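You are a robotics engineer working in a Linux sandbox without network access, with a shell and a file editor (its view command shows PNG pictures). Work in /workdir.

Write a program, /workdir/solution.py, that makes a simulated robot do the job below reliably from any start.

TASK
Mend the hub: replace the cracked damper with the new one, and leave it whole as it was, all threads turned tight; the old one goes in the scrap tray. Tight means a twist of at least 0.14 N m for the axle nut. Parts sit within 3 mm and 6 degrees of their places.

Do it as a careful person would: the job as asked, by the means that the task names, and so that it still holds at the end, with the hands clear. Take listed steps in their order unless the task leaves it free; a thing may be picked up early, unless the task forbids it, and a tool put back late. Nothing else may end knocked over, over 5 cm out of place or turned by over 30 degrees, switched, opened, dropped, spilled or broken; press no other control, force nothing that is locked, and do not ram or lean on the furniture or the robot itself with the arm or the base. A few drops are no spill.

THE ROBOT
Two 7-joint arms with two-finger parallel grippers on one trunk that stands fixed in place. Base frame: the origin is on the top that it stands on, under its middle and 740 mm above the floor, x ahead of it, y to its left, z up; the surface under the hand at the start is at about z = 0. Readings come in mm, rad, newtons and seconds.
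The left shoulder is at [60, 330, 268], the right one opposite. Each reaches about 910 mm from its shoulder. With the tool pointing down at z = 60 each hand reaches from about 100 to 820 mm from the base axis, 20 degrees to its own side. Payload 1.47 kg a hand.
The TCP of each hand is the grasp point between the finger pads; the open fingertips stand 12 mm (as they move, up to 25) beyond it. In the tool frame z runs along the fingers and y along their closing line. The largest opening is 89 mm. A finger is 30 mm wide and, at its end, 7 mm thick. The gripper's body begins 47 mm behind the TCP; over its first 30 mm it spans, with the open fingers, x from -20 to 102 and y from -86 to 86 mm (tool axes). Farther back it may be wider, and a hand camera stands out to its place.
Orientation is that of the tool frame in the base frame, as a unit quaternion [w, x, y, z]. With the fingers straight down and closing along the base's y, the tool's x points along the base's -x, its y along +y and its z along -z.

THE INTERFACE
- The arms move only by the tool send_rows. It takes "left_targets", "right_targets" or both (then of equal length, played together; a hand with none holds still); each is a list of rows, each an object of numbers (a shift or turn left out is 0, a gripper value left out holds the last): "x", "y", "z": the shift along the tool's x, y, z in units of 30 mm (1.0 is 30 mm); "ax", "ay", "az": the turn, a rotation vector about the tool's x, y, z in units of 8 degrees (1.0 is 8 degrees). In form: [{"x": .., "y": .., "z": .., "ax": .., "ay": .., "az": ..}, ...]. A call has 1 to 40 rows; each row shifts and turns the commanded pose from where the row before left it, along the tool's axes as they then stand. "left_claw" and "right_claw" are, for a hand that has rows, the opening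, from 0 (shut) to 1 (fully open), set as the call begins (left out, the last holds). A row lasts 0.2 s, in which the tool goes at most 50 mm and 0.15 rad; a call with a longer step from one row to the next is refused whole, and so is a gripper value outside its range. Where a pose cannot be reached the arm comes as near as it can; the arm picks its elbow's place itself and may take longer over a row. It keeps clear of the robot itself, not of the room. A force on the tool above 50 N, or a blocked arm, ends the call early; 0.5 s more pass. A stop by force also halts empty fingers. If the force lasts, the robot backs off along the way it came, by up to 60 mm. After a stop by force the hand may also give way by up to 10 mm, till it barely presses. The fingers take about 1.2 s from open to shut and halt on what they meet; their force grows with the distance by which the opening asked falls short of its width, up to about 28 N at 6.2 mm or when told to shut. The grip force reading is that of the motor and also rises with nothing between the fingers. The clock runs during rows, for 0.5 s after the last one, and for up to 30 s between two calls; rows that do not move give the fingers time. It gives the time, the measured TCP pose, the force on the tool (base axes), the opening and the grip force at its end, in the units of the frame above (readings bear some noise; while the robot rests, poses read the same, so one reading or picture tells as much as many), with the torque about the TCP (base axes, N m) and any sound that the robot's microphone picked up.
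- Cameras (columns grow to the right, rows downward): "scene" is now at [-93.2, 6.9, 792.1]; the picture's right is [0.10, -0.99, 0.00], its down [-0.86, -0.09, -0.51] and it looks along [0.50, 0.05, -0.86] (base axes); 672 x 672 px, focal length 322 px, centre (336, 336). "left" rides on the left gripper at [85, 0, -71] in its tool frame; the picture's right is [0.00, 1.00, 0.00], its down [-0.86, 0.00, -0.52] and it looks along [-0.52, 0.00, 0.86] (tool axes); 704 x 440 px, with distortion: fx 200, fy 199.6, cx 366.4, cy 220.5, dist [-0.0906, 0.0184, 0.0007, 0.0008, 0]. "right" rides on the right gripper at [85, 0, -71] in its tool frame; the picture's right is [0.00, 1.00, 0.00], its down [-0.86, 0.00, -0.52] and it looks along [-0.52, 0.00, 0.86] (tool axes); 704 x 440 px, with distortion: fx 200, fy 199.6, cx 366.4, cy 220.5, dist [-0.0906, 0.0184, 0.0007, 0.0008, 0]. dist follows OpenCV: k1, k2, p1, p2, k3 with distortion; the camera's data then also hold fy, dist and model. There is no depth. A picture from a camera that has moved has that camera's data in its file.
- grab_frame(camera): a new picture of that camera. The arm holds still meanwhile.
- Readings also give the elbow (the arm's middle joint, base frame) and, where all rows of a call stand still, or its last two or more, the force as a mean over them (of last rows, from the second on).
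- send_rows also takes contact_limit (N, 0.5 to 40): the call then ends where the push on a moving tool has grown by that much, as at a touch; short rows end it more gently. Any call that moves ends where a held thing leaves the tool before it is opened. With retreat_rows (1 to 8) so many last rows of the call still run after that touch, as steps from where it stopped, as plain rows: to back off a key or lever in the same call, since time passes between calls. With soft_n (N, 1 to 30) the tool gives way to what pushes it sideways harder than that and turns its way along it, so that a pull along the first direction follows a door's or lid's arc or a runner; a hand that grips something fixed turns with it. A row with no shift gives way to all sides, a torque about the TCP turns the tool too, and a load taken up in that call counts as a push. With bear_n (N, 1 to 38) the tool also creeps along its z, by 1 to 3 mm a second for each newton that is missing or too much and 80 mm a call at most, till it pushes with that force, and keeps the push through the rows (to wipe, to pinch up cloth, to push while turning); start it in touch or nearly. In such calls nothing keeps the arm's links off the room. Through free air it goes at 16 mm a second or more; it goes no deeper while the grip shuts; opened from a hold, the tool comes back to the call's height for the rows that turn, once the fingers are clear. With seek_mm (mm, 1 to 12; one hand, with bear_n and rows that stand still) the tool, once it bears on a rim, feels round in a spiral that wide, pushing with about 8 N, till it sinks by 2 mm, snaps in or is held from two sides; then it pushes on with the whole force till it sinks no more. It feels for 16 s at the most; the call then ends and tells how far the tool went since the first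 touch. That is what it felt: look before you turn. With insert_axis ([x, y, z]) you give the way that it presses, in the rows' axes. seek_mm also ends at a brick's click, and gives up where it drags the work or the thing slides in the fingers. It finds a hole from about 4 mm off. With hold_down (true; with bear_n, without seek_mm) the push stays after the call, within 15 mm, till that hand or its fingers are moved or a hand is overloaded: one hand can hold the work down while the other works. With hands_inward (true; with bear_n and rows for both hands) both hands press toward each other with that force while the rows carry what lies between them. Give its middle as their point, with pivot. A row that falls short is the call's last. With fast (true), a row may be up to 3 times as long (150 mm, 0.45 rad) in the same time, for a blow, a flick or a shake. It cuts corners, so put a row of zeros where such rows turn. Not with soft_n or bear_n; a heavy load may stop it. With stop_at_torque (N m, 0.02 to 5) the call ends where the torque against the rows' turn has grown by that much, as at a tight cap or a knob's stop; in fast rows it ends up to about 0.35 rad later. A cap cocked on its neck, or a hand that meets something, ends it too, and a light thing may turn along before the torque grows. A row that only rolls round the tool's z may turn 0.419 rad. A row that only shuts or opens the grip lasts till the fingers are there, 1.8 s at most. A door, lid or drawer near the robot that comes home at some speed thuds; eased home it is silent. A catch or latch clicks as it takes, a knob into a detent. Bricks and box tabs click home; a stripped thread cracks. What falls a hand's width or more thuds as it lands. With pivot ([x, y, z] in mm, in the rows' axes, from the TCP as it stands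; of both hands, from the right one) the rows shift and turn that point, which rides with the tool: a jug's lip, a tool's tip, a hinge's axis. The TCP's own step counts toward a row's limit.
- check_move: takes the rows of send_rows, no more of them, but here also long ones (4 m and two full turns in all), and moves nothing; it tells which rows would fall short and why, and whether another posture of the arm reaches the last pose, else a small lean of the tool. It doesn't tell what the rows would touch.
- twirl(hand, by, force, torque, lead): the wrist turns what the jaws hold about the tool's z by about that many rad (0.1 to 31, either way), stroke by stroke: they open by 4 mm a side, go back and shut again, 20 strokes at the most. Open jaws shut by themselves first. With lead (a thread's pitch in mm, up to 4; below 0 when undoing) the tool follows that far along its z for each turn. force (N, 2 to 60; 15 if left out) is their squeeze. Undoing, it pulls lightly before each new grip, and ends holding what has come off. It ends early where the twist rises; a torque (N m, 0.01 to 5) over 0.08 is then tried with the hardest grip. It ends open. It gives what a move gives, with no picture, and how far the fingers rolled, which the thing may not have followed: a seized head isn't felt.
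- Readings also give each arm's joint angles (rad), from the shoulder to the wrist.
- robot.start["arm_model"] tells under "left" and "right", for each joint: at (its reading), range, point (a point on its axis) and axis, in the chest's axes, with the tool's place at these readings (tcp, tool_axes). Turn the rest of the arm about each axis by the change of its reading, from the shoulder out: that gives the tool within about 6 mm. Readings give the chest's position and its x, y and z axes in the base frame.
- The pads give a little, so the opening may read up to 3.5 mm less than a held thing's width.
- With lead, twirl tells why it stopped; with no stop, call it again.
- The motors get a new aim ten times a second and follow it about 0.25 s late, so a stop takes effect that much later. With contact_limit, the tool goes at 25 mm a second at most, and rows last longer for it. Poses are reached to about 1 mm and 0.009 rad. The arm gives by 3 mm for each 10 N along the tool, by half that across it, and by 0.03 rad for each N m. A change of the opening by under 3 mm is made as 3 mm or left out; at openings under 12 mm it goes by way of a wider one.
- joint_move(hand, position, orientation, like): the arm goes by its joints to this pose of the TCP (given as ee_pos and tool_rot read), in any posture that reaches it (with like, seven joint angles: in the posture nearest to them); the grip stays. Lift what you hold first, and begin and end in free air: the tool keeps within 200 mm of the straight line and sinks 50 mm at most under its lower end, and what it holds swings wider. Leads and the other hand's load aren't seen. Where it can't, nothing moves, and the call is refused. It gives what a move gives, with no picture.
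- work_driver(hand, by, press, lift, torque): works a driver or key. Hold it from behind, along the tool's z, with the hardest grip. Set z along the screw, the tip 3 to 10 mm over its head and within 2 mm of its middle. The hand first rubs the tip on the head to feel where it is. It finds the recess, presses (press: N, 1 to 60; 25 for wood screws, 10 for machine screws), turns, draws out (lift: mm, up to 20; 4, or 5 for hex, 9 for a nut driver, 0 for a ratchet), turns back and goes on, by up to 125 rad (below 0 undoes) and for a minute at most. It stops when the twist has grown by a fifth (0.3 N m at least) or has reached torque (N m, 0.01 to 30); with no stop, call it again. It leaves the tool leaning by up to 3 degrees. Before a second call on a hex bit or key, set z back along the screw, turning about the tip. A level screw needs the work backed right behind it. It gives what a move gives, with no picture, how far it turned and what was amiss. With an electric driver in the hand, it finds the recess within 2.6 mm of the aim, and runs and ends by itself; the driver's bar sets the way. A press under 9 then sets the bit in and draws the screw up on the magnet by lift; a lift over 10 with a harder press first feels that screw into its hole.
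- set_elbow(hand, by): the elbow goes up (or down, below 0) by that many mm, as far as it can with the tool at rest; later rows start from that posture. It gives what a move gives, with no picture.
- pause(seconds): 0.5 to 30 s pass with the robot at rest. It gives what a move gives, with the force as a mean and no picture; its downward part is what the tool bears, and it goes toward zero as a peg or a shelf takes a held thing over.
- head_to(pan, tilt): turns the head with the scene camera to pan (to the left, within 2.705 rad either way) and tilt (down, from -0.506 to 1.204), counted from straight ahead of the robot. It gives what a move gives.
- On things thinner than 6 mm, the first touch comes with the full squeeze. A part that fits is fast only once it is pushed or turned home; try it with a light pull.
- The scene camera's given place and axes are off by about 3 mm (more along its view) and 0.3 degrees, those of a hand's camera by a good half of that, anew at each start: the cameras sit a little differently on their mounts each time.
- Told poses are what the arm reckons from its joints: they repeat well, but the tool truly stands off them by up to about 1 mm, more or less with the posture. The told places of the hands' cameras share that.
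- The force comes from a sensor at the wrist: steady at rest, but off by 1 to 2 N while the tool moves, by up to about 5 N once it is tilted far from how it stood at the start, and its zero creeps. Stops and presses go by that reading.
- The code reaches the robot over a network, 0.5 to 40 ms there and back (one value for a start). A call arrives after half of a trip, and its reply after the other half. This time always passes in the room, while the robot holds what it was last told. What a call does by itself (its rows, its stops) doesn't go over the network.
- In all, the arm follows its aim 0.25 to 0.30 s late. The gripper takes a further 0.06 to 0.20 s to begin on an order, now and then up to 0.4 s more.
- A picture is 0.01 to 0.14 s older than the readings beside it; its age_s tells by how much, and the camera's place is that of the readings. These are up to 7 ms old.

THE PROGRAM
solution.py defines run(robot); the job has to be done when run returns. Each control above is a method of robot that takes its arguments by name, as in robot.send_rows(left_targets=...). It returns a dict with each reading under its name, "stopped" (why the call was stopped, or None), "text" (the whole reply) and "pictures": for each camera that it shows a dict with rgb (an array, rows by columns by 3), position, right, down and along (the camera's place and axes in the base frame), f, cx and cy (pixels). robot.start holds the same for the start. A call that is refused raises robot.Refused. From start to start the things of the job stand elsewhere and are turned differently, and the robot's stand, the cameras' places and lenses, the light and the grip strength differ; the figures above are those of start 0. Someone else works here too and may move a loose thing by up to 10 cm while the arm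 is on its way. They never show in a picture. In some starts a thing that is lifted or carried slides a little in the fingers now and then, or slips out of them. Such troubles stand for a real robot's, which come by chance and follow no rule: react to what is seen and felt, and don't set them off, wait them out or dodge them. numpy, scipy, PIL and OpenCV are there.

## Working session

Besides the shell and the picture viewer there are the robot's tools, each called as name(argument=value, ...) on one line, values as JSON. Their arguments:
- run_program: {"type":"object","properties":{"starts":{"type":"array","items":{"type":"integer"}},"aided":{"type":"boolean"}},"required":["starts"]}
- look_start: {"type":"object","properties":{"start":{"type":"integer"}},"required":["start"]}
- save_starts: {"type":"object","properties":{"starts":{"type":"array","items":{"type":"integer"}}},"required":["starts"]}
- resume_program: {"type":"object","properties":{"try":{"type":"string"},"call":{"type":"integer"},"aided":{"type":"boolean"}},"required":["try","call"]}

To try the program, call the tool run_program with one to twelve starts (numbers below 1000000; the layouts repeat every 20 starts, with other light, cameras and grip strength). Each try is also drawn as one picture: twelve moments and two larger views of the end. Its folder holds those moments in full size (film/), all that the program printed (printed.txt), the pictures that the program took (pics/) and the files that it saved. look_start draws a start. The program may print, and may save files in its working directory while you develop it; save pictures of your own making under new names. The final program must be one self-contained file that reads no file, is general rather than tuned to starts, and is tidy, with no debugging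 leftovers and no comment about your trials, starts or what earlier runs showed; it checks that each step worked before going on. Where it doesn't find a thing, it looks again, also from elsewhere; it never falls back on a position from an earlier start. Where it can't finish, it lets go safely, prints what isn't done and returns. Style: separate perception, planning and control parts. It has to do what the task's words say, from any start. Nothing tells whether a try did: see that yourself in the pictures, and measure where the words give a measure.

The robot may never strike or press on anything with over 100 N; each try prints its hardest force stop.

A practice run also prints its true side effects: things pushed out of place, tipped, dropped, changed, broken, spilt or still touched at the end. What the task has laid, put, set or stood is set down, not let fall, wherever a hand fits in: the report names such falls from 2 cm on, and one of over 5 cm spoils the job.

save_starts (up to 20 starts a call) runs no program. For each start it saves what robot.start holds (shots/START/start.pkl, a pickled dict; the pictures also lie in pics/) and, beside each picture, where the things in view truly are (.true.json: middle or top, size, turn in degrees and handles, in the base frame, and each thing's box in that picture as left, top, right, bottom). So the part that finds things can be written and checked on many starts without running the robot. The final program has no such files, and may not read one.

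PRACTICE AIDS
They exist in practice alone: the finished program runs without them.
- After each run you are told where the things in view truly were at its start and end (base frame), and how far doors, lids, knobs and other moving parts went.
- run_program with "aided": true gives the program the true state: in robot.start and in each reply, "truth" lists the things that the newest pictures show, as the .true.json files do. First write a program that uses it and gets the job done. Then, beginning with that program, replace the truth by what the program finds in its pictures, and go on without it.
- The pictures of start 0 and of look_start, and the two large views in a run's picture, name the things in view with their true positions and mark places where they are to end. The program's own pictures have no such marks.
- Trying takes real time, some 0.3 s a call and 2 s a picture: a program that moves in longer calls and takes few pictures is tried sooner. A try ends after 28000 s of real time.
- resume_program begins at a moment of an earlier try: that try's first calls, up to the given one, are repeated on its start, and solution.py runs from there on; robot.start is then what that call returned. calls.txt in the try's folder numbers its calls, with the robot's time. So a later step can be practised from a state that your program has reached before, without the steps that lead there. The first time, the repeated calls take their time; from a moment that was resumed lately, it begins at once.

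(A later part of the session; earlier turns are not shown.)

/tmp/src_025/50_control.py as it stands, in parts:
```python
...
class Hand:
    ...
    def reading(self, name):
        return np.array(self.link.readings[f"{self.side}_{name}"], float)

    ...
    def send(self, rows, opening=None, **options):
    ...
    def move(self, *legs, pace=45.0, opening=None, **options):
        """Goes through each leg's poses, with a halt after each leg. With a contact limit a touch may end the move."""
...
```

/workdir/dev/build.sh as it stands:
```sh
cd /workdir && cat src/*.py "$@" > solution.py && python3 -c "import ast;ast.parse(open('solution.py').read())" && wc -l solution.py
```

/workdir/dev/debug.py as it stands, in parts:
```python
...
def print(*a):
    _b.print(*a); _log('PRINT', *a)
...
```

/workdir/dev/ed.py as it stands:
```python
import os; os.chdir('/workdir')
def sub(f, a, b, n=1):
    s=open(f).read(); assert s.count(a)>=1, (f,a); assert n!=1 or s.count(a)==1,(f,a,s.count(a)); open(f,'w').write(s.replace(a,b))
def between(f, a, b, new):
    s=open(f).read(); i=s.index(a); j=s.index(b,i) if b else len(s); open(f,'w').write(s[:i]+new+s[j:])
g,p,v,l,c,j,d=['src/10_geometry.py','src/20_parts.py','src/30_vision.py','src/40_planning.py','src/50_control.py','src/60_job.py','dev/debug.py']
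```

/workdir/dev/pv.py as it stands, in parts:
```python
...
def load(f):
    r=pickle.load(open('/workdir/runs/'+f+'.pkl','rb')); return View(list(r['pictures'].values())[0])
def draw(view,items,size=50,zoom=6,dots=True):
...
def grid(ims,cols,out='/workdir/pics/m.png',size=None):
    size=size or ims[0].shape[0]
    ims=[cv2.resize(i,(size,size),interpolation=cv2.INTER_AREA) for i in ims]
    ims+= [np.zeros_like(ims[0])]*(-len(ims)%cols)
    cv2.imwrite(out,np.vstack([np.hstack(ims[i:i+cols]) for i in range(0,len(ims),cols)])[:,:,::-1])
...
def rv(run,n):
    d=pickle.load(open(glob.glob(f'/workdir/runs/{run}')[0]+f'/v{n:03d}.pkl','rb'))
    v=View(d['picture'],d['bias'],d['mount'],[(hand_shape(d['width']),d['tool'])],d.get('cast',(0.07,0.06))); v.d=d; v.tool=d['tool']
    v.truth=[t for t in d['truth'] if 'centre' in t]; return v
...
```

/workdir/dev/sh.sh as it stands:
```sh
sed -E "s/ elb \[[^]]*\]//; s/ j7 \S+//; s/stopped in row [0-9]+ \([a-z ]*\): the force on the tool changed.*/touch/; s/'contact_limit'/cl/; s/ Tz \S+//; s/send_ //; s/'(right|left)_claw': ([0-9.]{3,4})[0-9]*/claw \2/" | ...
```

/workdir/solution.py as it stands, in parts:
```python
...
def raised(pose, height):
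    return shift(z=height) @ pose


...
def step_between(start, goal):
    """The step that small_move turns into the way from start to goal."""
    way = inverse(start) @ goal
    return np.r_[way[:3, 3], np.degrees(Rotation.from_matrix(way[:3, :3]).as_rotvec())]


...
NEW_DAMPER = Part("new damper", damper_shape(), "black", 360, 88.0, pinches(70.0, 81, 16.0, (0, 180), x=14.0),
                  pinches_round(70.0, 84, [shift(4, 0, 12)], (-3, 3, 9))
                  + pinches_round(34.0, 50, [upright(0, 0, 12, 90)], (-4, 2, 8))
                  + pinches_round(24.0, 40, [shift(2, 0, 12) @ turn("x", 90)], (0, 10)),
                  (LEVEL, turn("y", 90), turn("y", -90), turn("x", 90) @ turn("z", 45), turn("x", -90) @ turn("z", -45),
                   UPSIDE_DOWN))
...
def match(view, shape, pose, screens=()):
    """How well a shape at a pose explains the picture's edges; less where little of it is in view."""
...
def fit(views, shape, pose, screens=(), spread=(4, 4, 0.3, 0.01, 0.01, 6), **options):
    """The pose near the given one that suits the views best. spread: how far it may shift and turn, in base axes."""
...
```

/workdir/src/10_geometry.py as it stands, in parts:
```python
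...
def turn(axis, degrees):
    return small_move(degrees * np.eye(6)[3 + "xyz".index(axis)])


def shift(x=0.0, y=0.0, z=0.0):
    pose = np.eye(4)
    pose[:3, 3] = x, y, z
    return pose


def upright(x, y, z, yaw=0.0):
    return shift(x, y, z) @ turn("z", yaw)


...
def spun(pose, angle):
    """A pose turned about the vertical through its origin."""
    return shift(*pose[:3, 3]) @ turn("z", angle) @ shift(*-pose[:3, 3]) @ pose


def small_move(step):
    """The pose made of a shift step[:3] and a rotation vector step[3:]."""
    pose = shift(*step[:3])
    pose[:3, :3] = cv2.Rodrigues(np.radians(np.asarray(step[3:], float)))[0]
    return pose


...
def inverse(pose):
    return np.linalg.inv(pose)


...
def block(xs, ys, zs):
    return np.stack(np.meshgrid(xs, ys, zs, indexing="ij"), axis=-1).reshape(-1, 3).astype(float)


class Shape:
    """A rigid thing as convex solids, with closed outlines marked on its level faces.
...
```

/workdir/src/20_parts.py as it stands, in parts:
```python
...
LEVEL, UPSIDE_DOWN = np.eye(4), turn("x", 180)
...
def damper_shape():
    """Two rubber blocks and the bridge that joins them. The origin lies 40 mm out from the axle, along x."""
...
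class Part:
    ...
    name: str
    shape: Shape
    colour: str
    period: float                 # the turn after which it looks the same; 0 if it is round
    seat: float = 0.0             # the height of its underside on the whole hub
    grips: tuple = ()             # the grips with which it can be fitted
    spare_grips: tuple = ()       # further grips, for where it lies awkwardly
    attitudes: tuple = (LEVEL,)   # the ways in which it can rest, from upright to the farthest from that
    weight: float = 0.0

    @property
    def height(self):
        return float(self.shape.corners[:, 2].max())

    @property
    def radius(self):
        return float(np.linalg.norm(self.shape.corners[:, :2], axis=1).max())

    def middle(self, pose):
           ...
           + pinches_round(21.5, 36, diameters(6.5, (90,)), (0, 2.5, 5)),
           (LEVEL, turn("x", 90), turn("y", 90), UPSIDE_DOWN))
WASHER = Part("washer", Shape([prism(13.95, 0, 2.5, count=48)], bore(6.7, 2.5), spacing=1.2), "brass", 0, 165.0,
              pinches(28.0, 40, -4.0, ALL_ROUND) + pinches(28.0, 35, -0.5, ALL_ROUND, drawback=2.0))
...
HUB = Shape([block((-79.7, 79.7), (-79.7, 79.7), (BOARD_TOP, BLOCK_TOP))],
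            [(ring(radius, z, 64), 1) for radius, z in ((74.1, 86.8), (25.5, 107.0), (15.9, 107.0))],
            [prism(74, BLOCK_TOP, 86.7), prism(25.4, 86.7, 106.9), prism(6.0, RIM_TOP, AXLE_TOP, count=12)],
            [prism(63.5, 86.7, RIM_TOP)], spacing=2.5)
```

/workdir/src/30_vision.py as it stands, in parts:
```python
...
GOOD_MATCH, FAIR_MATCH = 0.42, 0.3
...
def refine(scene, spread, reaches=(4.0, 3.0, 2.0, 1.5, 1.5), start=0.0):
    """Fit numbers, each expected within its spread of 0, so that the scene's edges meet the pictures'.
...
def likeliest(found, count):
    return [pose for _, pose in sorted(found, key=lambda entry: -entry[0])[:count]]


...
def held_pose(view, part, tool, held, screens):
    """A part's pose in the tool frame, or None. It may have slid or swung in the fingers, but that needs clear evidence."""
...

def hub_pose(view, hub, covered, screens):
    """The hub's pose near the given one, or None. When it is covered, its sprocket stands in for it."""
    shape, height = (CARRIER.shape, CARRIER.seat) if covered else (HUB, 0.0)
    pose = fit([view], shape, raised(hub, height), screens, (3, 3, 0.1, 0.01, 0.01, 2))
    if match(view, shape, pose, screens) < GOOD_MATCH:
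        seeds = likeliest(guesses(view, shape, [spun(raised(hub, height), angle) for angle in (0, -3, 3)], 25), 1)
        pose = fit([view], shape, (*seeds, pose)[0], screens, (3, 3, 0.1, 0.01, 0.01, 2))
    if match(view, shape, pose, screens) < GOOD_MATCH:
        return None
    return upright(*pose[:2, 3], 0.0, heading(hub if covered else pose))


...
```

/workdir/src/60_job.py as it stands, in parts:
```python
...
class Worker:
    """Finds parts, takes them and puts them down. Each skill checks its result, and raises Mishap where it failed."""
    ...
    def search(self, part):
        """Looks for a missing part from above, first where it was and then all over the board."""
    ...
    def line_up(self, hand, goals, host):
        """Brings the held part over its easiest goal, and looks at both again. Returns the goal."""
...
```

```bash
cd /workdir; awk '/===== fit the new damper/{f=1} f' runs/026_start54/log.txt | sed -E "s/ +/ /g; s/'contact_limit'/cl/; s/ J .* ez [0-9]+//" | cut -c1-170 | head -75
```

```text
[383] ===== fit the new damper
[383] saved state at call 115 step 7
[383] plan (366.0,27.6,12.1 h-7.7 t0.0) ('right', '(379.8,25.7,46.4 h172.3 t0.0)', 70.0, 1.7)
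[387] . send_ r 12 {'right_claw': 0.9101123595505618} (379.9,26.0,90.9 h172.4 t0.3) F [0.3, 0.6, 0.0] Tz -0.01 w 80.4 
[387] look 35 right (379.8,25.6,90.9 h172.4 t0.3)
[387] find new damper near (366.0,27.6,12.1 h-7.7 t0.0) 30 -> (366.8,27.0,12.2 h-7.2 t0.0) m 0.62 tint [-0.04 -0.09] 
[389] . send_ r 1 (381.3,25.6,82.8 h172.7 t0.1) F [0.2, 0.1, 0.0] Tz 0.0 w 80.4 
[389] look 36 right (381.2,25.2,82.8 h172.7 t0.1)
[389] find new damper near (366.8,27.0,12.2 h-7.2 t0.0) 30 -> (366.8,27.0,12.4 h-7.0 t0.0) m 0.61 tint [-0.04 -0.08] 
[392] . send_ r 8 {cl: 6} (381.1,25.5,46.3 h172.7 t0.1) F [0.2, 0.5, -0.1] Tz -0.01 w 80.4 
[393] . send_ r 1 {'right_claw': 0.0} (381.0,25.4,47.1 h173.1 t0.1) F [-0.4, -0.5, 2.6] Tz -0.01 w 69.9 
[394] . send_ r 3 (381.5,25.2,63.2 h173.0 t0.1) F [0.2, 0.3, -0.7] Tz -0.02 w 69.9 
[400] . send_ r 27 (245.7,-194.7,163.5 h45.5 t0.3) F [0.1, 0.3, -0.1] Tz -0.01 w 69.9 
[400] look 37 right (245.6,-195.1,163.5 h45.5 t0.3)
[400] held new damper exp (255.4,-185.1,128.8 h-134.6 t0.3) -> (254.4,-185.7,126.0 h-134.2 t0.3) m 0.68 
[400] hub False (283.9,-155.5,0.0 h0.1 t0.0) m 0.75 []
[402] . send_ r 1 (246.9,-193.0,156.6 h44.9 t0.1) F [0.3, 0.3, -0.6] Tz 0.0 w 69.9 
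[404] . send_ r 14 {cl: 4.0} (247.2,-193.1,139.5 h44.9 t0.1) F [-0.3, 0.0, 0.0] Tz 0.01 w 69.9 STOP stopped in row 8 (right hand): the force on the tool changed by as muc
[405] . send_ r 4 (247.4,-192.8,167.1 h44.9 t0.1) F [0.5, 0.5, -0.2] Tz -0.01 w 69.9 
[406] . send_ r 2 (247.3,-192.9,166.8 h44.9 t0.1) F [0.2, 0.3, -0.6] Tz -0.01 w 69.9 
[406] look 38 right (247.2,-193.3,166.8 h44.9 t0.1)
[406] held new damper exp (256.2,-183.8,129.3 h-134.9 t0.2) -> (255.9,-184.3,129.4 h-135.2 t0.2) m 0.67 
[406] hub False (283.9,-155.6,0.0 h0.2 t0.0) m 0.76 []
[407] . send_ r 1 (246.7,-192.9,156.7 h45.4 t0.4) F [0.1, 0.0, -0.4] Tz -0.01 w 69.9 
[409] . send_ r 14 {cl: 4.0} (246.9,-193.0,139.6 h45.4 t0.4) F [-0.7, 0.3, 0.5] Tz 0.01 w 69.9 STOP stopped in row 8 (right hand): the force on the tool changed by as muc
[411] . send_ r 4 (246.1,-193.3,166.8 h45.4 t0.3) F [0.1, 0.3, -0.4] Tz -0.02 w 69.9 
[412] . send_ r 2 (247.2,-192.3,166.7 h45.4 t0.4) F [0.3, 0.2, -0.4] Tz -0.01 w 69.9 
[412] look 39 right (247.1,-192.7,166.7 h45.4 t0.4)
[412] held new damper exp (255.6,-183.8,129.2 h-134.7 t0.4) -> (255.5,-183.8,129.2 h-134.5 t0.3) m 0.67 
[412] hub False (284.1,-155.4,0.0 h0.1 t0.0) m 0.76 []
[413] . send_ r 1 (247.8,-191.8,156.2 h46.4 t0.3) F [0.6, 0.2, -0.4] Tz -0.01 w 69.9 
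[415] . send_ r 13 {cl: 4.0} (247.7,-191.6,141.1 h46.4 t0.3) F [-0.3, 0.3, 0.6] Tz 0.0 w 69.9 STOP stopped in row 7 (right hand): the force on the tool changed by as much
[416] . send_ r 4 (247.6,-191.8,166.2 h46.4 t0.3) F [0.4, 0.5, -0.7] Tz -0.01 w 69.9 
[417] . send_ r 2 (247.2,-192.6,166.2 h45.0 t0.2) F [0.2, 0.7, -0.6] Tz -0.01 w 69.9 
[417] look 40 right (247.1,-193.0,166.2 h45.0 t0.2)
[417] held new damper exp (255.8,-183.9,128.9 h-134.9 t0.3) -> (256.1,-183.5,128.9 h-134.9 t0.3) m 0.67 
[417] hub False (284.0,-155.6,0.0 h0.1 t0.0) m 0.77 []
[418] . send_ r 1 (246.9,-192.5,155.7 h43.7 t0.4) F [0.5, -0.1, -0.1] Tz 0.0 w 69.9 
[420] . send_ r 13 {cl: 4.0} (247.3,-192.6,140.8 h43.7 t0.4) F [-0.5, 0.4, 0.5] Tz 0.0 w 69.9 STOP stopped in row 7 (right hand): the force on the tool changed by as much
[422] . send_ r 4 (246.6,-193.0,166.2 h43.7 t0.4) F [0.5, 0.1, -0.4] Tz -0.01 w 69.9 
[423] . send_ r 2 (246.9,-193.1,166.1 h45.0 t0.3) F [0.2, 0.3, -0.3] Tz -0.01 w 69.9 
[423] look 41 right (246.8,-193.5,166.1 h45.0 t0.3)
[423] held new damper exp (255.7,-184.0,128.7 h-134.9 t0.4) -> (255.6,-184.2,128.8 h-134.9 t0.4) m 0.67 
[423] hub False (283.9,-155.5,0.0 h0.2 t0.0) m 0.75 []
[424] . send_ r 1 (247.4,-193.9,156.3 h48.2 t0.1) F [0.2, 0.2, -0.4] Tz -0.01 w 69.9 
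[426] . send_ r 13 {cl: 4.0} (247.6,-193.6,140.7 h48.2 t0.2) F [-0.2, 0.2, 0.5] Tz 0.0 w 69.9 STOP stopped in row 7 (right hand): the force on the tool changed by as much
[427] . send_ r 4 (247.8,-193.4,166.1 h48.2 t0.2) F [0.5, 0.3, -1.0] Tz -0.02 w 69.9 
[428] . send_ r 2 (247.2,-193.2,166.6 h45.0 t0.3) F [0.4, 0.3, -0.5] Tz 0.0 w 69.9 
[428] look 42 right (247.1,-193.6,166.6 h45.0 t0.3)
[428] held new damper exp (256.2,-184.5,129.3 h-134.9 t0.2) -> (256.3,-184.3,129.3 h-134.8 t0.2) m 0.67 
[428] hub False (284.2,-155.5,0.0 h0.1 t0.0) m 0.77 []
[430] . send_ r 1 (246.1,-191.8,156.1 h41.9 t0.3) F [0.1, -0.1, -0.2] Tz -0.02 w 69.9 
[432] . send_ r 13 {cl: 4.0} (245.8,-191.6,140.6 h41.9 t0.3) F [-0.1, 0.2, 0.3] Tz -0.01 w 69.9 STOP stopped in row 7 (right hand): the force on the tool changed by as mu
[433] . send_ r 4 (246.2,-191.4,166.0 h41.9 t0.3) F [-0.3, 0.1, -1.0] Tz 0.0 w 69.9 
[433] PRINT Mishap: the new damper does not go into its place.
[437] . send_ r 18 (403.7,3.1,81.8 h42.1 t0.5) F [-0.2, 0.4, -0.2] Tz -0.01 w 69.9 
[438] . send_ r 1 (403.6,2.7,71.3 h42.1 t0.5) F [0.4, 0.5, -0.6] Tz -0.01 w 69.9 
[440] . send_ r 11 {cl: 4.0} (403.9,3.1,46.8 h42.1 t0.5) F [-0.1, -0.2, 0.3] Tz 0.0 w 69.9 STOP stopped in row 11 (right hand): the force on the tool changed by as much a
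[442] . send_ r 1 {'right_claw': 0.9101123595505618} (403.4,2.0,46.9 h42.1 t0.5) F [0.0, 0.2, -0.1] Tz -0.01 w 80.4 
[443] . send_ r 3 (403.6,1.5,92.2 h41.9 t0.5) F [0.4, 0.0, -0.2] Tz -0.01 w 80.4 
[446] . send_ r 12 {'right_claw': 1.0} (283.2,-240.2,224.2 h89.9 t0.6) F [0.5, 0.0, -0.4] Tz -0.02 w 88.5 
[446] look 43 right (283.1,-240.6,224.2 h89.9 t0.6)
[446] hub False (284.1,-155.3,0.0 h-0.0 t0.0) m 0.75 []
[446] ===== fit the new damper
[446] saved state at call 159 step 7
[446] saved state at call 159 step 7
[449] . send_ r 12 (309.2,-461.3,330.1 h-0.6 t0.1) F [0.4, 0.2, -0.1] Tz -0.01 w 88.5 
[453] . send_ l 12 {'left_claw': 1.0} (438.4,-2.4,225.4 h-29.9 t0.2) F [0.5, 0.3, -1.1] Tz 0.01 w 88.8 
[453] look 44 left (438.4,-2.4,225.5 h-29.9 t0.2)
[453] suspects new damper 11 ['(454.9,117.4,45.2 h-121.1 t77.0)'] 41s
[485] . send_ l 4 {'left_claw': 1.0} (442.8,116.5,136.3 h-29.9 t0.2) F [0.0, 0.2, -0.8] Tz 0.0 w 88.8 
[485] look 45 left (442.8,116.5,136.4 h-29.9 t0.2)
[489] . send_ l 16 {'left_claw': 1.0} (442.8,116.4,136.0 h90.0 t0.3) F [0.5, 0.3, -1.0] Tz 0.0 w 88.8 
[489] look 46 left (442.8,116.4,136.1 h90.0 t0.3)
[496] . send_ l 30 {'left_claw': 1.0} (442.6,116.7,136.5 h-150.1 t0.2) F [0.6, 0.3, -1.2] Tz 0.01 w 88.8 
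```

```bash
cd /workdir; grep -n -B14 -m1 "refused" runs/026_start54/log.txt | sed -E "s/ +/ /g" | cut -c1-220; grep -c "joint" runs/026_start*/log.txt
```

```text
440-[855] look 84 right (403.7,0.5,82.4 h42.1 t0.3)
441-[855] find new damper near (414.1,11.0,12.2 h-138.2 t0.0) 30 -> (414.3,10.9,12.4 h-138.2 t0.0) m 0.66 tint [-0.03 -0.04] 
442-[858] . send_ r 8 {'contact_limit': 6} (403.7,1.9,45.7 h41.9 t0.3) F [0.2, -0.1, -0.7] Tz -0.01 w 80.4 J -1.5 -0.5 2.2 2.2 0.6 0.7 -0.4 ez 504 
443-[859] . send_ r 1 {'right_claw': 0.0} (403.8,1.7,46.7 h41.8 t0.1) F [-0.1, 0.0, 2.6] Tz 0.0 w 69.9 J -1.5 -0.5 2.2 2.2 0.6 0.7 -0.4 ez 505 
444-[860] . send_ r 3 (403.6,1.3,62.6 h41.8 t0.1) F [0.1, 0.1, -0.9] Tz -0.01 w 69.9 J -1.4 -0.5 2.2 2.2 0.6 0.8 -0.4 ez 511 
445-[865] . send_ r 19 (245.5,-192.8,162.6 h44.9 t0.4) F [0.4, 0.2, -0.6] Tz -0.01 w 69.9 J -1.7 1.1 2.4 2.9 -0.7 1.3 0.5 ez 432 
446-[865] look 85 right (245.4,-193.2,162.6 h44.9 t0.4)
447-[865] held new damper exp (255.4,-182.9,128.3 h-135.1 t0.3) -> (254.0,-184.3,125.3 h-134.9 t0.4) m 0.69 
448-[865] hub False (283.5,-155.7,0.0 h0.1 t0.0) m 0.80 []
449-[866] . send_ r 1 (246.2,-192.1,155.8 h44.9 t0.4) F [0.4, 0.0, -0.8] Tz 0.0 w 69.9 J -1.7 1.1 2.4 2.9 -0.7 1.3 0.5 ez 435 
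450-[868] . send_ r 13 {'contact_limit': 4.0} (246.1,-192.4,137.3 h44.9 t0.3) F [-0.2, -0.2, -0.5] Tz -0.01 w 69.9 J -1.7 1.1 2.3 2.9 -0.7 1.2 0.5 ez 439 STOP stopped in row 8 (right hand): the force on the tool changed 
451-[869] . send_ r 4 (246.1,-192.4,167.7 h45.0 t0.4) F [0.5, 0.0, -1.0] Tz -0.02 w 69.9 J -1.7 1.1 2.4 2.8 -0.7 1.3 0.5 ez 431 
452-[871] . set_e r 0 {'by': 200} (246.2,-192.6,167.5 h44.9 t0.4) F [0.7, 0.2, -1.1] Tz -0.01 w 69.9 J -1.7 1.1 2.4 2.8 -0.6 1.3 0.4 ez 437 STOP out of reach ['right : row 1']
453-[873] . send_ r 5 (246.7,-192.0,379.7 h44.9 t0.4) F [0.2, 0.1, -1.3] Tz -0.01 w 69.9 J -1.6 1.0 2.7 2.2 -0.4 1.8 0.4 ez 474 
454:[873] PRINT Mishap: the robot refused a call: it found no way there; nothing moved.
runs/026_start46/log.txt:0
runs/026_start47/log.txt:0
runs/026_start48/log.txt:0
runs/026_start49/log.txt:0
runs/026_start50/log.txt:2
runs/026_start51/log.txt:0
runs/026_start52/log.txt:0
runs/026_start53/log.txt:0
runs/026_start54/log.txt:0
runs/026_start55/log.txt:0
runs/026_start56/log.txt:0
runs/026_start57/log.txt:1
```

```bash
cd /workdir; cat > dev/t33.py <<'EOF'
import re,glob,sys,math,numpy as np
for f in sorted(glob.glob('/workdir/runs/02[0-9]*/log.txt')+glob.glob('/workdir/runs/01[89]*/log.txt')):
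    L=open(f).read().split('\n'); first=True; out=None
    for i,l in enumerate(L):
        if "_claw': 0.0}" in l: first=True
        m=re.search(r'held new damper exp \(([-\d.]+),([-\d.]+),([-\d.]+) h([-\d.]+) t[\d.]+\) -> \(([-\d.]+),([-\d.]+),([-\d.]+) h([-\d.]+) t([\d.]+)\) m ([\d.]+)(.*)',l)
        if m and first:
            first=False; a=list(map(float,m.groups()[:10])); h=math.radians(a[3]); dx,dy=a[4]-a[0],a[5]-a[1]
            look=re.search(r'look (\d+) (\w+) \(([-\d.]+),([-\d.]+),([-\d.]+) h([-\d.]+)',L[i-1])
            zs=[]
            for k in L[i+1:]:
                if 'PRINT' in k or '_claw' in k or '=====' in k: break
                mm=re.search(r"contact_limit.*\(([-\d.]+),([-\d.]+),([-\d.]+) h",k)
                if mm: zs.append(round(float(mm[3])))
            flip='in ' if abs((float(look[6])-a[3]+180)%360-180)>90 else 'out'
            print(f.split('/')[-2].replace('start',''),'v'+look[1],look[2][0],'cam',flip,f'h{a[3]:.0f} rad {dx*math.cos(h)+dy*math.sin(h):+.1f} tan {-dx*math.sin(h)+dy*math.cos(h):+.1f} z {a[6]-a[2]:+.1f} dh {(a[7]-a[3]+180)%360-180:+.1f} t{a[8]} m{a[9]}',zs)
EOF
python3 dev/t33.py
```

```text
018_12 v39 l cam in  h-135 rad +2.6 tan +1.1 z -2.1 dh -5.6 t6.7 m0.72 [124]
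019_15 v77 r cam in  h-135 rad +0.9 tan +0.1 z -0.3 dh -0.1 t5.1 m0.69 [123]
019_17 v80 l cam out h-135 rad +0.8 tan +0.1 z -0.1 dh +0.1 t0.1 m0.37 [123]
020_24 v37 l cam in  h-135 rad -1.4 tan +0.4 z +0.0 dh -2.3 t0.2 m0.52 [139, 135, 124]
020_25 v37 r cam in  h-135 rad -0.1 tan +0.5 z +0.0 dh +0.2 t0.2 m0.57 [124]
020_26 v37 l cam out h-136 rad -1.2 tan +0.2 z +0.0 dh +0.3 t0.2 m0.44 [143, 139, 141, 138, 141, 144]
020_26 v50 r cam in  h-135 rad +1.0 tan -0.7 z +0.0 dh -0.4 t0.5 m0.57 [123]
020_27 v38 l cam in  h-135 rad +2.6 tan +0.2 z -0.8 dh +4.6 t8.1 m0.75 [122]
020_28 v37 l cam out h-135 rad +0.6 tan +0.1 z +0.0 dh +0.2 t0.3 m0.44 [124]
020_29 v38 r cam in  h-135 rad -0.2 tan +0.8 z -0.1 dh +0.2 t0.2 m0.52 [123]
020_30 v49 r cam in  h-135 rad -0.2 tan -0.5 z -0.1 dh -0.2 t0.2 m0.53 [122]
020_31 v41 r cam in  h-134 rad +0.6 tan -0.1 z -0.1 dh +0.4 t0.0 m0.58 [124]
020_32 v40 l cam in  h-135 rad +0.6 tan -0.1 z -0.1 dh +0.1 t0.1 m0.62 [124]
020_33 v37 r cam in  h-135 rad -0.8 tan -0.1 z +0.0 dh -0.1 t0.1 m0.64 [124]
020_34 v37 l cam out h-135 rad +0.5 tan +0.2 z +0.0 dh +0.0 t0.0 m0.42 [124]
020_35 v37 r cam in  h-134 rad -0.4 tan +0.1 z +0.0 dh +0.0 t0.2 m0.55 [124]
021_36 v44 l cam out h-135 rad -1.6 tan -0.6 z -1.9 dh -1.1 t0.2 m0.49 [124]
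021_37 v37 l cam out h-135 rad -0.1 tan +0.2 z -0.1 dh -0.3 t0.2 m0.61 [124]
021_38 v37 r cam in  h-135 rad +1.3 tan -0.4 z +0.0 dh +1.1 t0.2 m0.43 [139, 124]
023_42 v53 r cam in  h-135 rad +0.1 tan +0.9 z +0.0 dh +0.6 t0.1 m0.55 [124]
023_43 v71 r cam in  h-135 rad +0.6 tan -0.8 z -0.1 dh -0.1 t0.1 m0.56 [140, 139, 140, 139, 142, 140]
023_43 v84 r cam in  h-135 rad +1.2 tan -0.6 z -2.0 dh -0.4 t0.0 m0.59 [141, 139, 142, 142, 143, 141]
023_43 v100 r cam in  h-135 rad +0.1 tan -0.6 z -0.1 dh -0.8 t0.3 m0.57 [124]
026_46 v37 l cam in  h-135 rad +1.8 tan +0.1 z -3.2 dh -6.0 t0.2 m0.62 [130]
026_47 v54 r cam in  h-135 rad -0.5 tan +0.2 z -0.1 dh -0.6 t0.2 m0.54 [139, 124]
026_48 v37 l cam in  h-135 rad +0.4 tan -0.1 z -2.6 dh +0.2 t0.2 m0.62 [137, 131, 142, 136, 141, 141]
026_48 v56 r cam in  h-135 rad +0.2 tan +0.4 z -0.1 dh -0.2 t0.1 m0.61 [124]
026_49 v37 r cam in  h-135 rad +1.5 tan +0.2 z -1.5 dh -0.1 t0.2 m0.57 [123]
026_50 v37 r cam in  h-135 rad +2.0 tan -0.7 z -2.5 dh +0.6 t0.3 m0.64 [139, 139, 140, 140, 140, 140]
026_50 v50 r cam in  h-135 rad +1.8 tan -0.4 z -2.6 dh +0.0 t0.0 m0.63 [139, 139, 140, 140, 142, 140]
026_50 v63 r cam in  h-135 rad +2.1 tan -0.4 z -2.4 dh -0.2 t0.2 m0.64 [140, 124]
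026_51 v39 r cam in  h-134 rad +0.4 tan -0.2 z -0.1 dh -0.3 t0.1 m0.54 [124]
026_52 v44 l cam in  h-135 rad +0.6 tan -0.6 z -2.4 dh +0.3 t0.1 m0.58 [124]
026_53 v37 l cam in  h-135 rad +0.9 tan -0.4 z -2.4 dh +0.7 t0.2 m0.65 [124]
026_54 v37 r cam in  h-135 rad +1.1 tan -0.3 z -2.8 dh +0.4 t0.3 m0.68 [140, 140, 141, 141, 141, 141]
026_54 v53 r cam in  h-135 rad +2.3 tan -0.2 z -3.5 dh +0.3 t0.1 m0.68 [140, 140, 142, 141, 142, 142]
026_54 v69 r cam in  h-135 rad +1.9 tan +0.2 z -1.8 dh -0.2 t0.1 m0.65 [140, 139, 141, 140, 142, 142]
026_54 v85 r cam in  h-135 rad +2.0 tan +0.0 z -3.0 dh +0.2 t0.4 m0.69 [137]
026_55 v37 r cam in  h-135 rad +1.4 tan -0.7 z -1.8 dh -0.1 t0.2 m0.63 [140, 139, 142, 140, 142, 142]
026_55 v50 r cam in  h-135 rad +2.1 tan -0.9 z -2.7 dh +0.2 t0.2 m0.63 [140, 140, 143, 141, 143, 142]
026_55 v63 r cam in  h-135 rad +0.7 tan -1.0 z -0.1 dh -0.5 t0.3 m0.58 [124]
026_56 v37 r cam in  h-135 rad +1.3 tan -0.8 z -2.3 dh +0.3 t0.2 m0.64 [141, 128]
026_57 v53 r cam in  h-135 rad +1.4 tan +0.4 z -2.4 dh +0.1 t0.0 m0.63 [124]
```

```bash
cd /workdir; for r in 020_start25 021_start36 023_start42; do echo $r; grep -A12 "^def held_pose" runs/$r/solution.py | head -12 | md5sum; grep -A14 "^def damper_shape" runs/$r/solution.py | md5sum; grep -A6 "^def hand_shape" runs/$r/solution.py | md5sum; done; grep -A12 "^def held_pose" runs/020_start25/solution.py | head -12;  grep -A14 "^def damper_shape" runs/020_start25/solution.py
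cat > dev/t34.py <<'EOF'
exec(open('/workdir/dev/t21.py').read().split("if __name__")[0])
ims=[]
for a in sys.argv[1:]:
    run,n=a.split(':'); v=rv(run,int(n)); held=v.d['load'][1]; e=v.tool@held; part=NEW_DAMPER
    out=[]
    for seed,sp in ((e,(1,1,.1,.1,.1,1.5)),(raised(e,-3),(1,1,3,.2,.2,1.5)),(e,(3,3,3,3,3,3))):
        p=fit([v],part.shape,seed,(),sp); out.append(p); print(a,step_between(e,p).round(1),round(match(v,part.shape,p),2))
    for p,dots in ((out[0],False),(out[0],True),(out[1],True)): ims.append(draw(v,[(part.shape,p)],size=85,zoom=3,dots=dots))
grid(ims,3,size=510)
EOF
python3 dev/t34.py 026_start54:37 026_start50:37
```

```text
020_start25
19c809e686b3d9b7da44cb871fa27efd  -
1edd415e008027be20c2bc0a72d58f82  -
df5e39456112e408f0b6f589043b34cc  -
021_start36
4d8faac816a5850882000335b27fa5ac  -
cd4141a94852f08c525c44a16acb684d  -
df5e39456112e408f0b6f589043b34cc  -
023_start42
4d8faac816a5850882000335b27fa5ac  -
cd4141a94852f08c525c44a16acb684d  -
df5e39456112e408f0b6f589043b34cc  -
def held_pose(view, part, tool, held, screens):
    """A part's pose in the tool frame, from where it was held last. It may have slid or swung in the fingers."""
    expected = tool @ held
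    firm = fit([view], part.shape, expected, screens, (1.0, 1.0, 0.1, 0.1, 0.1, 0.7))
    seeds = [raised(expected, -slide) for slide in (-4, 0, 3, 6, 9, 12)]
    seeds += [tool @ shift(*held[:3, 3]) @ turn("y", swing) @ shift(*-held[:3, 3]) @ held for swing in (-24, -12, 12, 24)]
    loose = max((fit([view], part.shape, seed, screens, (1.5, 1.5, 3, 4, 4, 1.5)) for seed in seeds),
                key=lambda pose: match(view, part.shape, pose, screens))
    step = step_between(firm, loose)
    moved = abs(step[2]) > 2.2 or np.linalg.norm(step[3:5]) > 7
    pose = loose if moved and match(view, part.shape, loose, screens) > match(view, part.shape, firm, screens) + 0.04 else firm
    return inverse(tool) @ pose if match(view, part.shape, pose, screens) > FAIR_MATCH else None
def damper_shape():
    """Two rubber blocks and the bridge that joins them. The origin lies 40 mm out from the axle, along x."""
    def layer(side, z, inset):
        outer, inner, gap, slot = 57.0 - inset, 26.7 + inset, 5.8 + inset, 2.6 + inset / 2
        arc = np.linspace(math.asin(slot / outer), math.pi / 4 - math.asin(gap / outer), 5)
        ends = (math.asin(slot / inner), math.pi / 4 - math.asin(gap / inner))
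        return [(radius * math.cos(angle) - 40, side * radius * math.sin(angle), z)
                for radius, angles in ((outer, arc), (inner, ends)) for angle in angles]

    blocks = [np.array([point for z, inset in ((0, 2.0), (5, 0), (22, 0), (24, 0.8)) for point in layer(side, z, inset)])
              for side in (1, -1)]
    return Shape([*blocks, block((-6.1, 9.5), (-3.0, 3.0), (16, 24))])


def tray_shape():
026_start54:37 [-0.4 -0.2 -0.1  0.   0.  -0.4] 0.39
026_start54:37 [ 0.8 -0.2 -1.9  0.   0.   0.1] 0.44
026_start54:37 [ 0.8 -0.2 -1.9  0.1  0.1  0.1] 0.44
026_start50:37 [ 0.1 -0.6 -0.1 -0.   0.  -0.3] 0.39
026_start50:37 [ 1.6 -0.6 -1.8 -0.   0.   0.2] 0.41
026_start50:37 [ 1.8 -0.6 -1.9 -0.  -0.2  0.2] 0.41
```

View /workdir/pics/m.png

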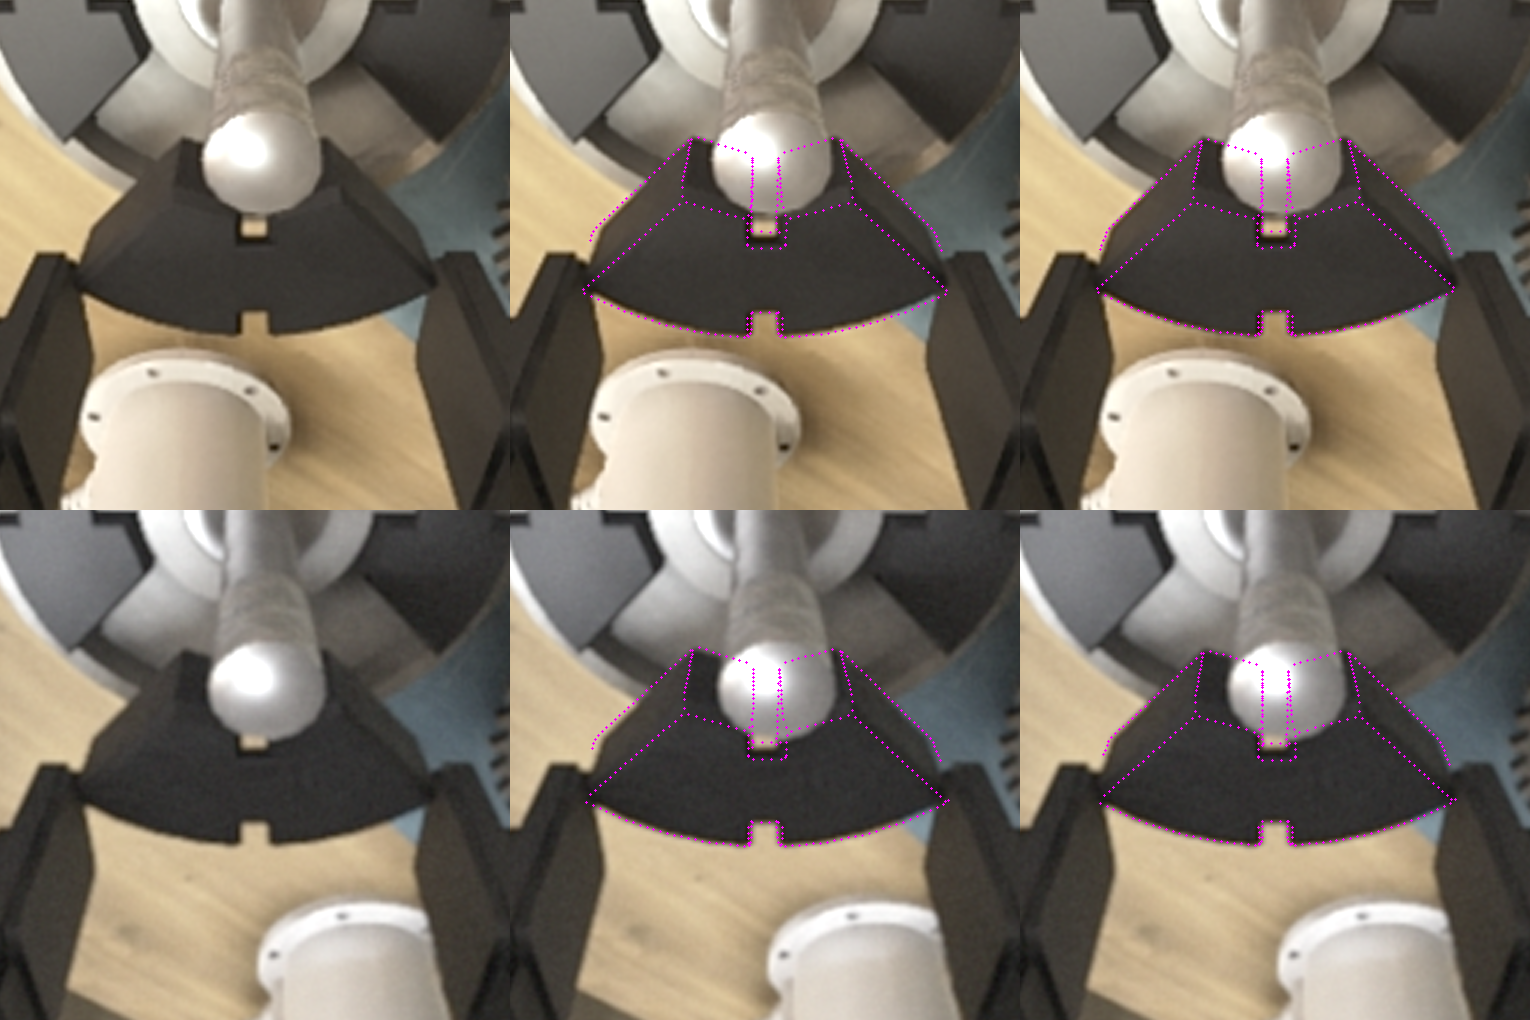

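```bash
cd /workdir; cat > dev/t35.py <<'EOF'
exec(open('/workdir/dev/t21.py').read().split("if __name__")[0])
import re
def shape(outer=57.,inner=26.4,gap=5.5,slot=2.6,ib=1.4,zb=4,it=1.4,zt=21,b0=-6.3,b1=8.9,bw=3.35,bz=19):
    def layer(side, z, inset):
        o, i, g, s = outer - inset, inner + inset, gap + inset, slot + inset / 2
        arc = np.linspace(math.asin(s / o), math.pi / 4 - math.asin(g / o), 5)
        ends = (math.asin(s / i), math.pi / 4 - math.asin(g / i))
        return [(r * math.cos(a) - 40, side * r * math.sin(a), z) for r, angles in ((o, arc), (i, ends)) for a in angles]
    blocks = [np.array([p for z, inset in ((0, ib), (zb, 0), (zt, 0), (24, it)) for p in layer(side, z, inset)]) for side in (1, -1)]
    return Shape([*blocks, block((b0,b1), (-bw,bw), (bz, 24))])
def cases():
    H,F=[],[]
    for f in sorted(glob.glob('/workdir/runs/02[0-9]*/log.txt')):
        run=f.split('/')[-2]; L=open(f).read().split('\n'); first=True; last=None; hub=None
        for i,l in enumerate(L):
            m=re.search(r'\] look (\d+)',l)
            if m: n=int(m[1])
            m=re.search(r'find (new|cracked) damper near .*-> \(([-\d.]+),([-\d.]+),([-\d.]+) h([-\d.]+) t0.0',l)
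            if m and m[1]=='new' and abs(float(m[4])-12)<1: last=(run,n,upright(float(m[2]),float(m[3]),12,float(m[5])))
            if "_claw': 0.0}" in l: first=True
            if 'held new damper' in l and first:
                first=False; m=re.search(r'hub False \(([-\d.]+),([-\d.]+),([-\d.]+) h([-\d.]+)',L[i+1])
                if m: H.append((run,n,upright(*map(float,m.groups()))))
                if last: F.append(last); last=None
    return H,F
if __name__=='__main__':
    H,F=cases(); S=shape()
    for name,X in (('held',H),('lying',F)):
        out=[]
        for run,n,q in X:
            v=rv(run,n); e=v.tool@v.d['load'][1] if name=='held' else q; sc=[(HUB,q)] if name=='held' else []
            cam=v.pose
            def P(x):
                return e@small_move([x[0],x[1],0,0,0,x[2]])@np.diag([1+x[3]/100,1+x[4]/100,1,1])
            x=refine(lambda x:[(v,cam,S,P(x),sc)],[2,2,3,5,5]); z=step_between(e,fit([v],S,e,sc,(3,3,4,.01,.01,3)))
            out.append([*x,z[0],z[2],(e[:2,0]@v.tool[:2,0])])
        out=np.array(out)
        for lab,k in (('cam in',out[:,-1]<0),('cam out',out[:,-1]>0)): print(name,lab,k.sum(),'median x y yaw sx% sy% | free x z',np.median(out[k],0)[:-1],'mad',np.median(abs(out[k]-np.median(out[k],0)),0)[:-1])
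EOF
python3 dev/t35.py
```

```text
held cam in 35 median x y yaw sx% sy% | free x z [-0.1  -0.28 -0.02 -0.06 -3.6   1.69 -1.89] mad [0.43 0.4  0.19 0.49 0.4  0.47 0.3 ]
held cam out 5 median x y yaw sx% sy% | free x z [ 0.19  0.17 -0.42 -0.14 -2.56 -1.22 -1.18] mad [0.16 0.11 0.17 0.18 0.16 0.55 0.17]
lying cam in 36 median x y yaw sx% sy% | free x z [ 0.29  0.01  0.    0.48  0.57 -0.06  0.63] mad [0.14 0.02 0.03 0.27 0.17 0.1  0.25]
lying cam out 4 median x y yaw sx% sy% | free x z [-0.2  -0.03  0.2  -0.52  0.2  -0.18  0.06] mad [0.19 0.04 0.22 0.23 0.1  0.18 0.04]
```

```bash
cd /workdir; python3 - <<'EOF'
exec(open('/workdir/dev/ed.py').read())
sub(p,"def damper_shape():","def damper_shape(squeeze=1.0):")
sub(p,"side * radius * math.sin(angle), z)","side * squeeze * radius * math.sin(angle), z)")
sub(p,"    weight: float = 0.0\n","    weight: float = 0.0\n    squeezed: Shape = None        # its shape in the fingers, if it is soft\n")
sub(p,"                   UPSIDE_DOWN))\nOLD","                   UPSIDE_DOWN), squeezed=damper_shape(0.96))\nOLD")
between(v,"def held_pose(","def hub_pose",'''def held_pose(view, part, tool, held, screens):
    """A part's pose in the tool frame, or None. It may have slid or swung in the fingers, but that needs clear evidence."""
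    shape, expected = part.squeezed or part.shape, tool @ held
    cases = [(abs(angle) / 300, spun(expected, angle), (1, 1, 0.1, 0.1, 0.1, 1.5)) for angle in (0, -4, 4)]
    cases += [(0.06, raised(expected, -slide), (1, 1, 3, 0.2, 0.2, 1.5)) for slide in (-4, 3, 6, 9, 12)]
    cases += [(0.2, tool @ shift(*held[:3, 3]) @ turn("y", swing) @ shift(*-held[:3, 3]) @ held, (1.5, 1.5, 3, 4, 4, 1.5))
              for swing in (-24, -12, 0, 12, 24)]
    fits = [(doubt, fit([view], shape, seed, screens, spread)) for doubt, seed, spread in cases]
    pose = likeliest([(match(view, shape, pose, screens) - doubt, pose) for doubt, pose in fits], 1)[0]
    return inverse(tool) @ pose if match(view, shape, pose, screens) > FAIR_MATCH else None


''')
EOF
cat > dev/t36.py <<'EOF'
exec(open('/workdir/dev/t35.py').read().split("if __name__=='__main__':\n    H")[0])
H,F=cases(); S=NEW_DAMPER.squeezed
for run,n,q in H:
    v=rv(run,n); held=v.d['load'][1]; e=v.tool@held; sc=[(HUB,q)]
    p=v.tool@held_pose(v,NEW_DAMPER,v.tool,held,sc); f=fit([v],S,e,sc,(3,3,4,3,3,3))
    print(run.replace('start',''),n,'in ' if e[:2,0]@v.tool[:2,0]<0 else 'out',step_between(e,p)[[0,1,2,5]].round(1),round(match(v,S,p,sc),2),'free',step_between(e,f).round(1),round(match(v,S,f,sc),2))
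EOF
python3 dev/t36.py; cat dev/e15.py | head -30
```

```text
020_24 37 in  [-1.   0.2 -0.  -5.1] 0.58 free [-0.8  0.2  0.1  0.2 -0.9 -5.2] 0.6
020_25 37 in  [0.5 0.2 0.  0.2] 0.59 free [0.  0.3 0.4 0.4 1.5 0.4] 0.58
020_26 37 out [-1.4  0.2  0.1  0.3] 0.55 free [-0.5  0.3  0.8  0.  -0.4  0.2] 0.56
020_26 50 in  [ 1.2 -0.8  0.1  0.5] 0.67 free [ 0.6 -0.7  0.8  0.   0.7  0.1] 0.65
020_27 38 in  [0.9 0.1 0.  4.7] 0.59 free [ 1.2  0.4  1.9  0.6 -9.9  4.5] 0.69
020_28 37 out [ 0.4  0.   0.  -0.3] 0.55 free [ 1.3  0.   0.7 -0.1 -0.6 -0.2] 0.54
020_29 38 in  [0.3 0.5 0.  0.3] 0.57 free [-0.1  0.6  0.2  0.3  1.   0.4] 0.57
020_30 49 in  [ 0.4 -0.6  0.   0.2] 0.55 free [ 0.2 -0.5  0.2  0.4  0.3  0.4] 0.54
020_31 41 in  [ 1.1 -0.3  0.   0.1] 0.62 free [ 0.9 -0.2  0.1  0.2  0.8  0.1] 0.62
020_32 40 in  [ 1.  -0.3  0.1  0.2] 0.64 free [ 0.5 -0.3  0.7  0.2  0.4  0.1] 0.64
020_33 37 in  [-0.4 -0.2  0.1 -0.4] 0.65 free [-1.  -0.2  0.6  0.1  0.9 -0.5] 0.65
020_34 37 out [ 0.2  0.1  0.  -0.7] 0.49 free [ 1.3  0.2  1.2  0.1 -0.3 -0.5] 0.49
020_35 37 in  [ 0.5 -0.4 -0.   0.2] 0.6 free [ 0.7 -0.3 -0.5  0.5  1.1  0.4] 0.61
021_36 44 out [ 0.6 -0.5 -0.  -1.1] 0.5 free [ 0.2 -0.6 -0.3 -0.5  0.3 -0.9] 0.53
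021_37 37 out [ 0.2  0.3  0.  -0.5] 0.62 free [ 1.2  0.3  0.9  0.1 -0.3 -0.6] 0.62
021_38 37 in  [ 1.3 -0.9  0.1  0.1] 0.5 free [ 1.  -0.9  0.5 -0.  -0.3  0.1] 0.49
023_42 53 in  [-0.2  0.5  0.   0.2] 0.61 free [-0.7  0.5  0.4  0.4  0.9  0.4] 0.59
023_43 71 in  [ 0.1 -0.9  0.1  0.1] 0.6 free [-0.2 -0.8  1.8 -0.3 -6.  -0.2] 0.63
023_43 84 in  [-0.7 -0.7 -0.  -0.3] 0.59 free [-0.7 -0.7 -0.1  0.4  0.8 -0.2] 0.6
023_43 100 in  [-0.3 -0.8  0.1 -0.5] 0.62 free [-0.7 -0.6  2.  -0.2 -6.3 -1. ] 0.65
026_46 37 in  [-1.   0.  -0.1 -5.7] 0.6 free [-0.1  0.  -1.   0.1 -1.1 -6. ] 0.63
026_47 54 in  [-0.7  0.3  0.  -0.6] 0.6 free [-1.2  0.3  0.4 -0.2  0.8 -0.6] 0.6
026_48 37 in  [-1.8 -0.1 -0.1  0.3] 0.61 free [-1.7 -0.1 -0.3  0.3  0.5  0.3] 0.61
026_48 56 in  [-0.2  0.2  0.1  0.1] 0.65 free [-0.7  0.2  0.5  0.1  1.1  0. ] 0.65
026_49 37 in  [ 0.1  0.2  0.  -0.2] 0.58 free [-0.3  0.2  0.3  0.1  1.2 -0.1] 0.59
026_50 37 in  [-0.1 -0.7  0.   0.5] 0.63 free [-0.2 -0.6  0.1  0.5  0.7  0.6] 0.61
026_50 50 in  [-0.4 -0.4 -0.  -0.1] 0.64 free [-0.3 -0.3 -0.3  0.5  0.9  0.1] 0.64
026_50 63 in  [-0.2 -0.4 -0.  -0.2] 0.65 free [-0.  -0.4 -0.4  0.1  0.5 -0.1] 0.65
026_51 39 in  [ 0.  -0.2  0.  -0.3] 0.6 free [-0.3 -0.1  0.2  0.4  0.9 -0.1] 0.59
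026_52 44 in  [-1.5 -0.5 -0.   0.3] 0.58 free [-1.5 -0.5 -0.3  0.5  1.   0.5] 0.58
026_53 37 in  [-1.2 -0.3 -0.   0.7] 0.64 free [-1.1 -0.4 -0.3 -0.2  0.4  0.7] 0.65
026_54 37 in  [-0.9 -0.3  0.   0.3] 0.67 free [-1.2 -0.3  0.2  0.   0.7  0.3] 0.67
026_54 53 in  [-0.2 -0.1 -0.  -0.1] 0.66 free [-0.1 -0.1 -0.2  0.3  0.3 -0. ] 0.67
026_54 69 in  [0.2 0.1 0.  0.1] 0.66 free [-0.   0.2  0.2  0.2  0.7  0.1] 0.66
026_54 85 in  [-0.2  0.1  0.  -0. ] 0.69 free [-0.5  0.1  0.4  0.2  0.4 -0. ] 0.68
026_55 37 in  [-0.3 -0.8  0.  -0. ] 0.62 free [-0.6 -0.7  0.1  0.2  0.9  0. ] 0.62
026_55 50 in  [-0.  -0.9 -0.  -0.1] 0.62 free [ 0.  -0.9 -0.2  0.2  0.2  0. ] 0.62
026_55 63 in  [ 0.2 -1.1  0.1 -0.1] 0.64 free [-0.3 -1.1  0.4  0.   0.9 -0.2] 0.64
026_56 37 in  [-0.6 -0.7  0.1  0.1] 0.63 free [-1.  -0.7  0.5  0.4  0.5  0.2] 0.63
026_57 53 in  [-0.6  0.4 -0.   0.1] 0.64 free [-0.6  0.4 -0.4  0.5  0.9  0.2] 0.65

def run(robot):
    w = Worker(robot); hand, left = w.hands
    hub = raised(w.find_sprocket(), -92); w.bench = Bench(hub, [h.shoulder for h in w.hands])
    out = open('map.txt', 'w')
    q = np.roll(Rotation.from_matrix(hand_down(0, 0, 0, 0)[:3, :3]).as_quat(), 1).tolist()
    J = lambda: ' '.join(f'{v:5.1f}' for v in hand.reading('joint angles'))
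    w.fly(left, left.rest_pose); w.fly(hand, hand.rest_pose)
    for r in (260, 380):
        for lean in (30, 45):
            for phi in (0, 30, 60, 90, -30, -60, -90):
                hand.link.call('joint_move', hand='right', position=[310, -330, 330], orientation=q, like=[0, -.6, 0, 2, 0, 1.7, 0]); hand.aim = hand.pose
                hand.set_opening(0)
                a = J(); b = c = 'X'
                P = lambda z, l: upright(60 + r * .966, -330 - r * .259, z, phi - 15) @ turn('y', -l) @ turn('x', 180)
                try:
                    w.fly(hand, P(60, lean)); b = J()
                    w.fly(hand, P(70, 0)); c = J()
                except Mishap as m:
                    c = 'MISHAP ' + J()
                with suppress(Mishap): hand.move(raised(hand.aim, 150))
                print(r, lean, f'{phi:4d}', '|', b, '|', c, file=out); out.flush()
    print(a)
```

```bash
cd /workdir; cat > dev/e16.py <<'EOF'

RESUME = ('026_start54', 115)
class Done(BaseException): pass
def _put(self, hand, goals, host=None):
    out = open('map.txt', 'w')
    offs = [(0, 0, 0)] + [(x, 0, 0) for x in (.5, -.5, 1, -1, 1.5, -1.5, 2, -2, 2.5, -2.5, 3)] + [(0, y, 0) for y in (.5, -.5, 1, -1, 1.5, -1.5, 2, -2)] + [(0, 0, a) for a in (2, -2, 4, -4)]
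    for x, y, a in offs:
        goal = self.line_up(hand, goals, host); load = hand.load
        tool = goal @ upright(x, y, 0, a) @ inverse(load.pose)
        clear = raised(tool, 31)
        hand.move(clear)
        hand.move(raised(tool, -8), pace=3, contact_limit=4)
        e = step_between(goal, hand.pose @ load.pose)
        t0 = hand.reading('torque'); f0 = hand.reading('contact_force')
        hand.move(raised(hand.aim, -1.2), pace=1); hand.send([{}] * 2)
        R = goal[:3, :3].T
        _b.print((x, y, a), 'at', e.round(1), 'dF', (R @ (hand.reading('contact_force') - f0)).round(1), 'dT', (R @ (hand.reading('torque') - t0)).round(2), 'held', step_between(inverse(load.grip.tool), load.pose).round(1), file=out); out.flush()
        hand.move(raised(hand.aim, clear[2, 3] + 10 - hand.aim[2, 3]), pace=8)
    raise Done
Worker.put = _put
_run1 = run
def run(robot):
    try: _run1(robot)
    except Done: pass
EOF
sh dev/build.sh dev/debug.py dev/e16.py
```

```text
1770 solution.py
```

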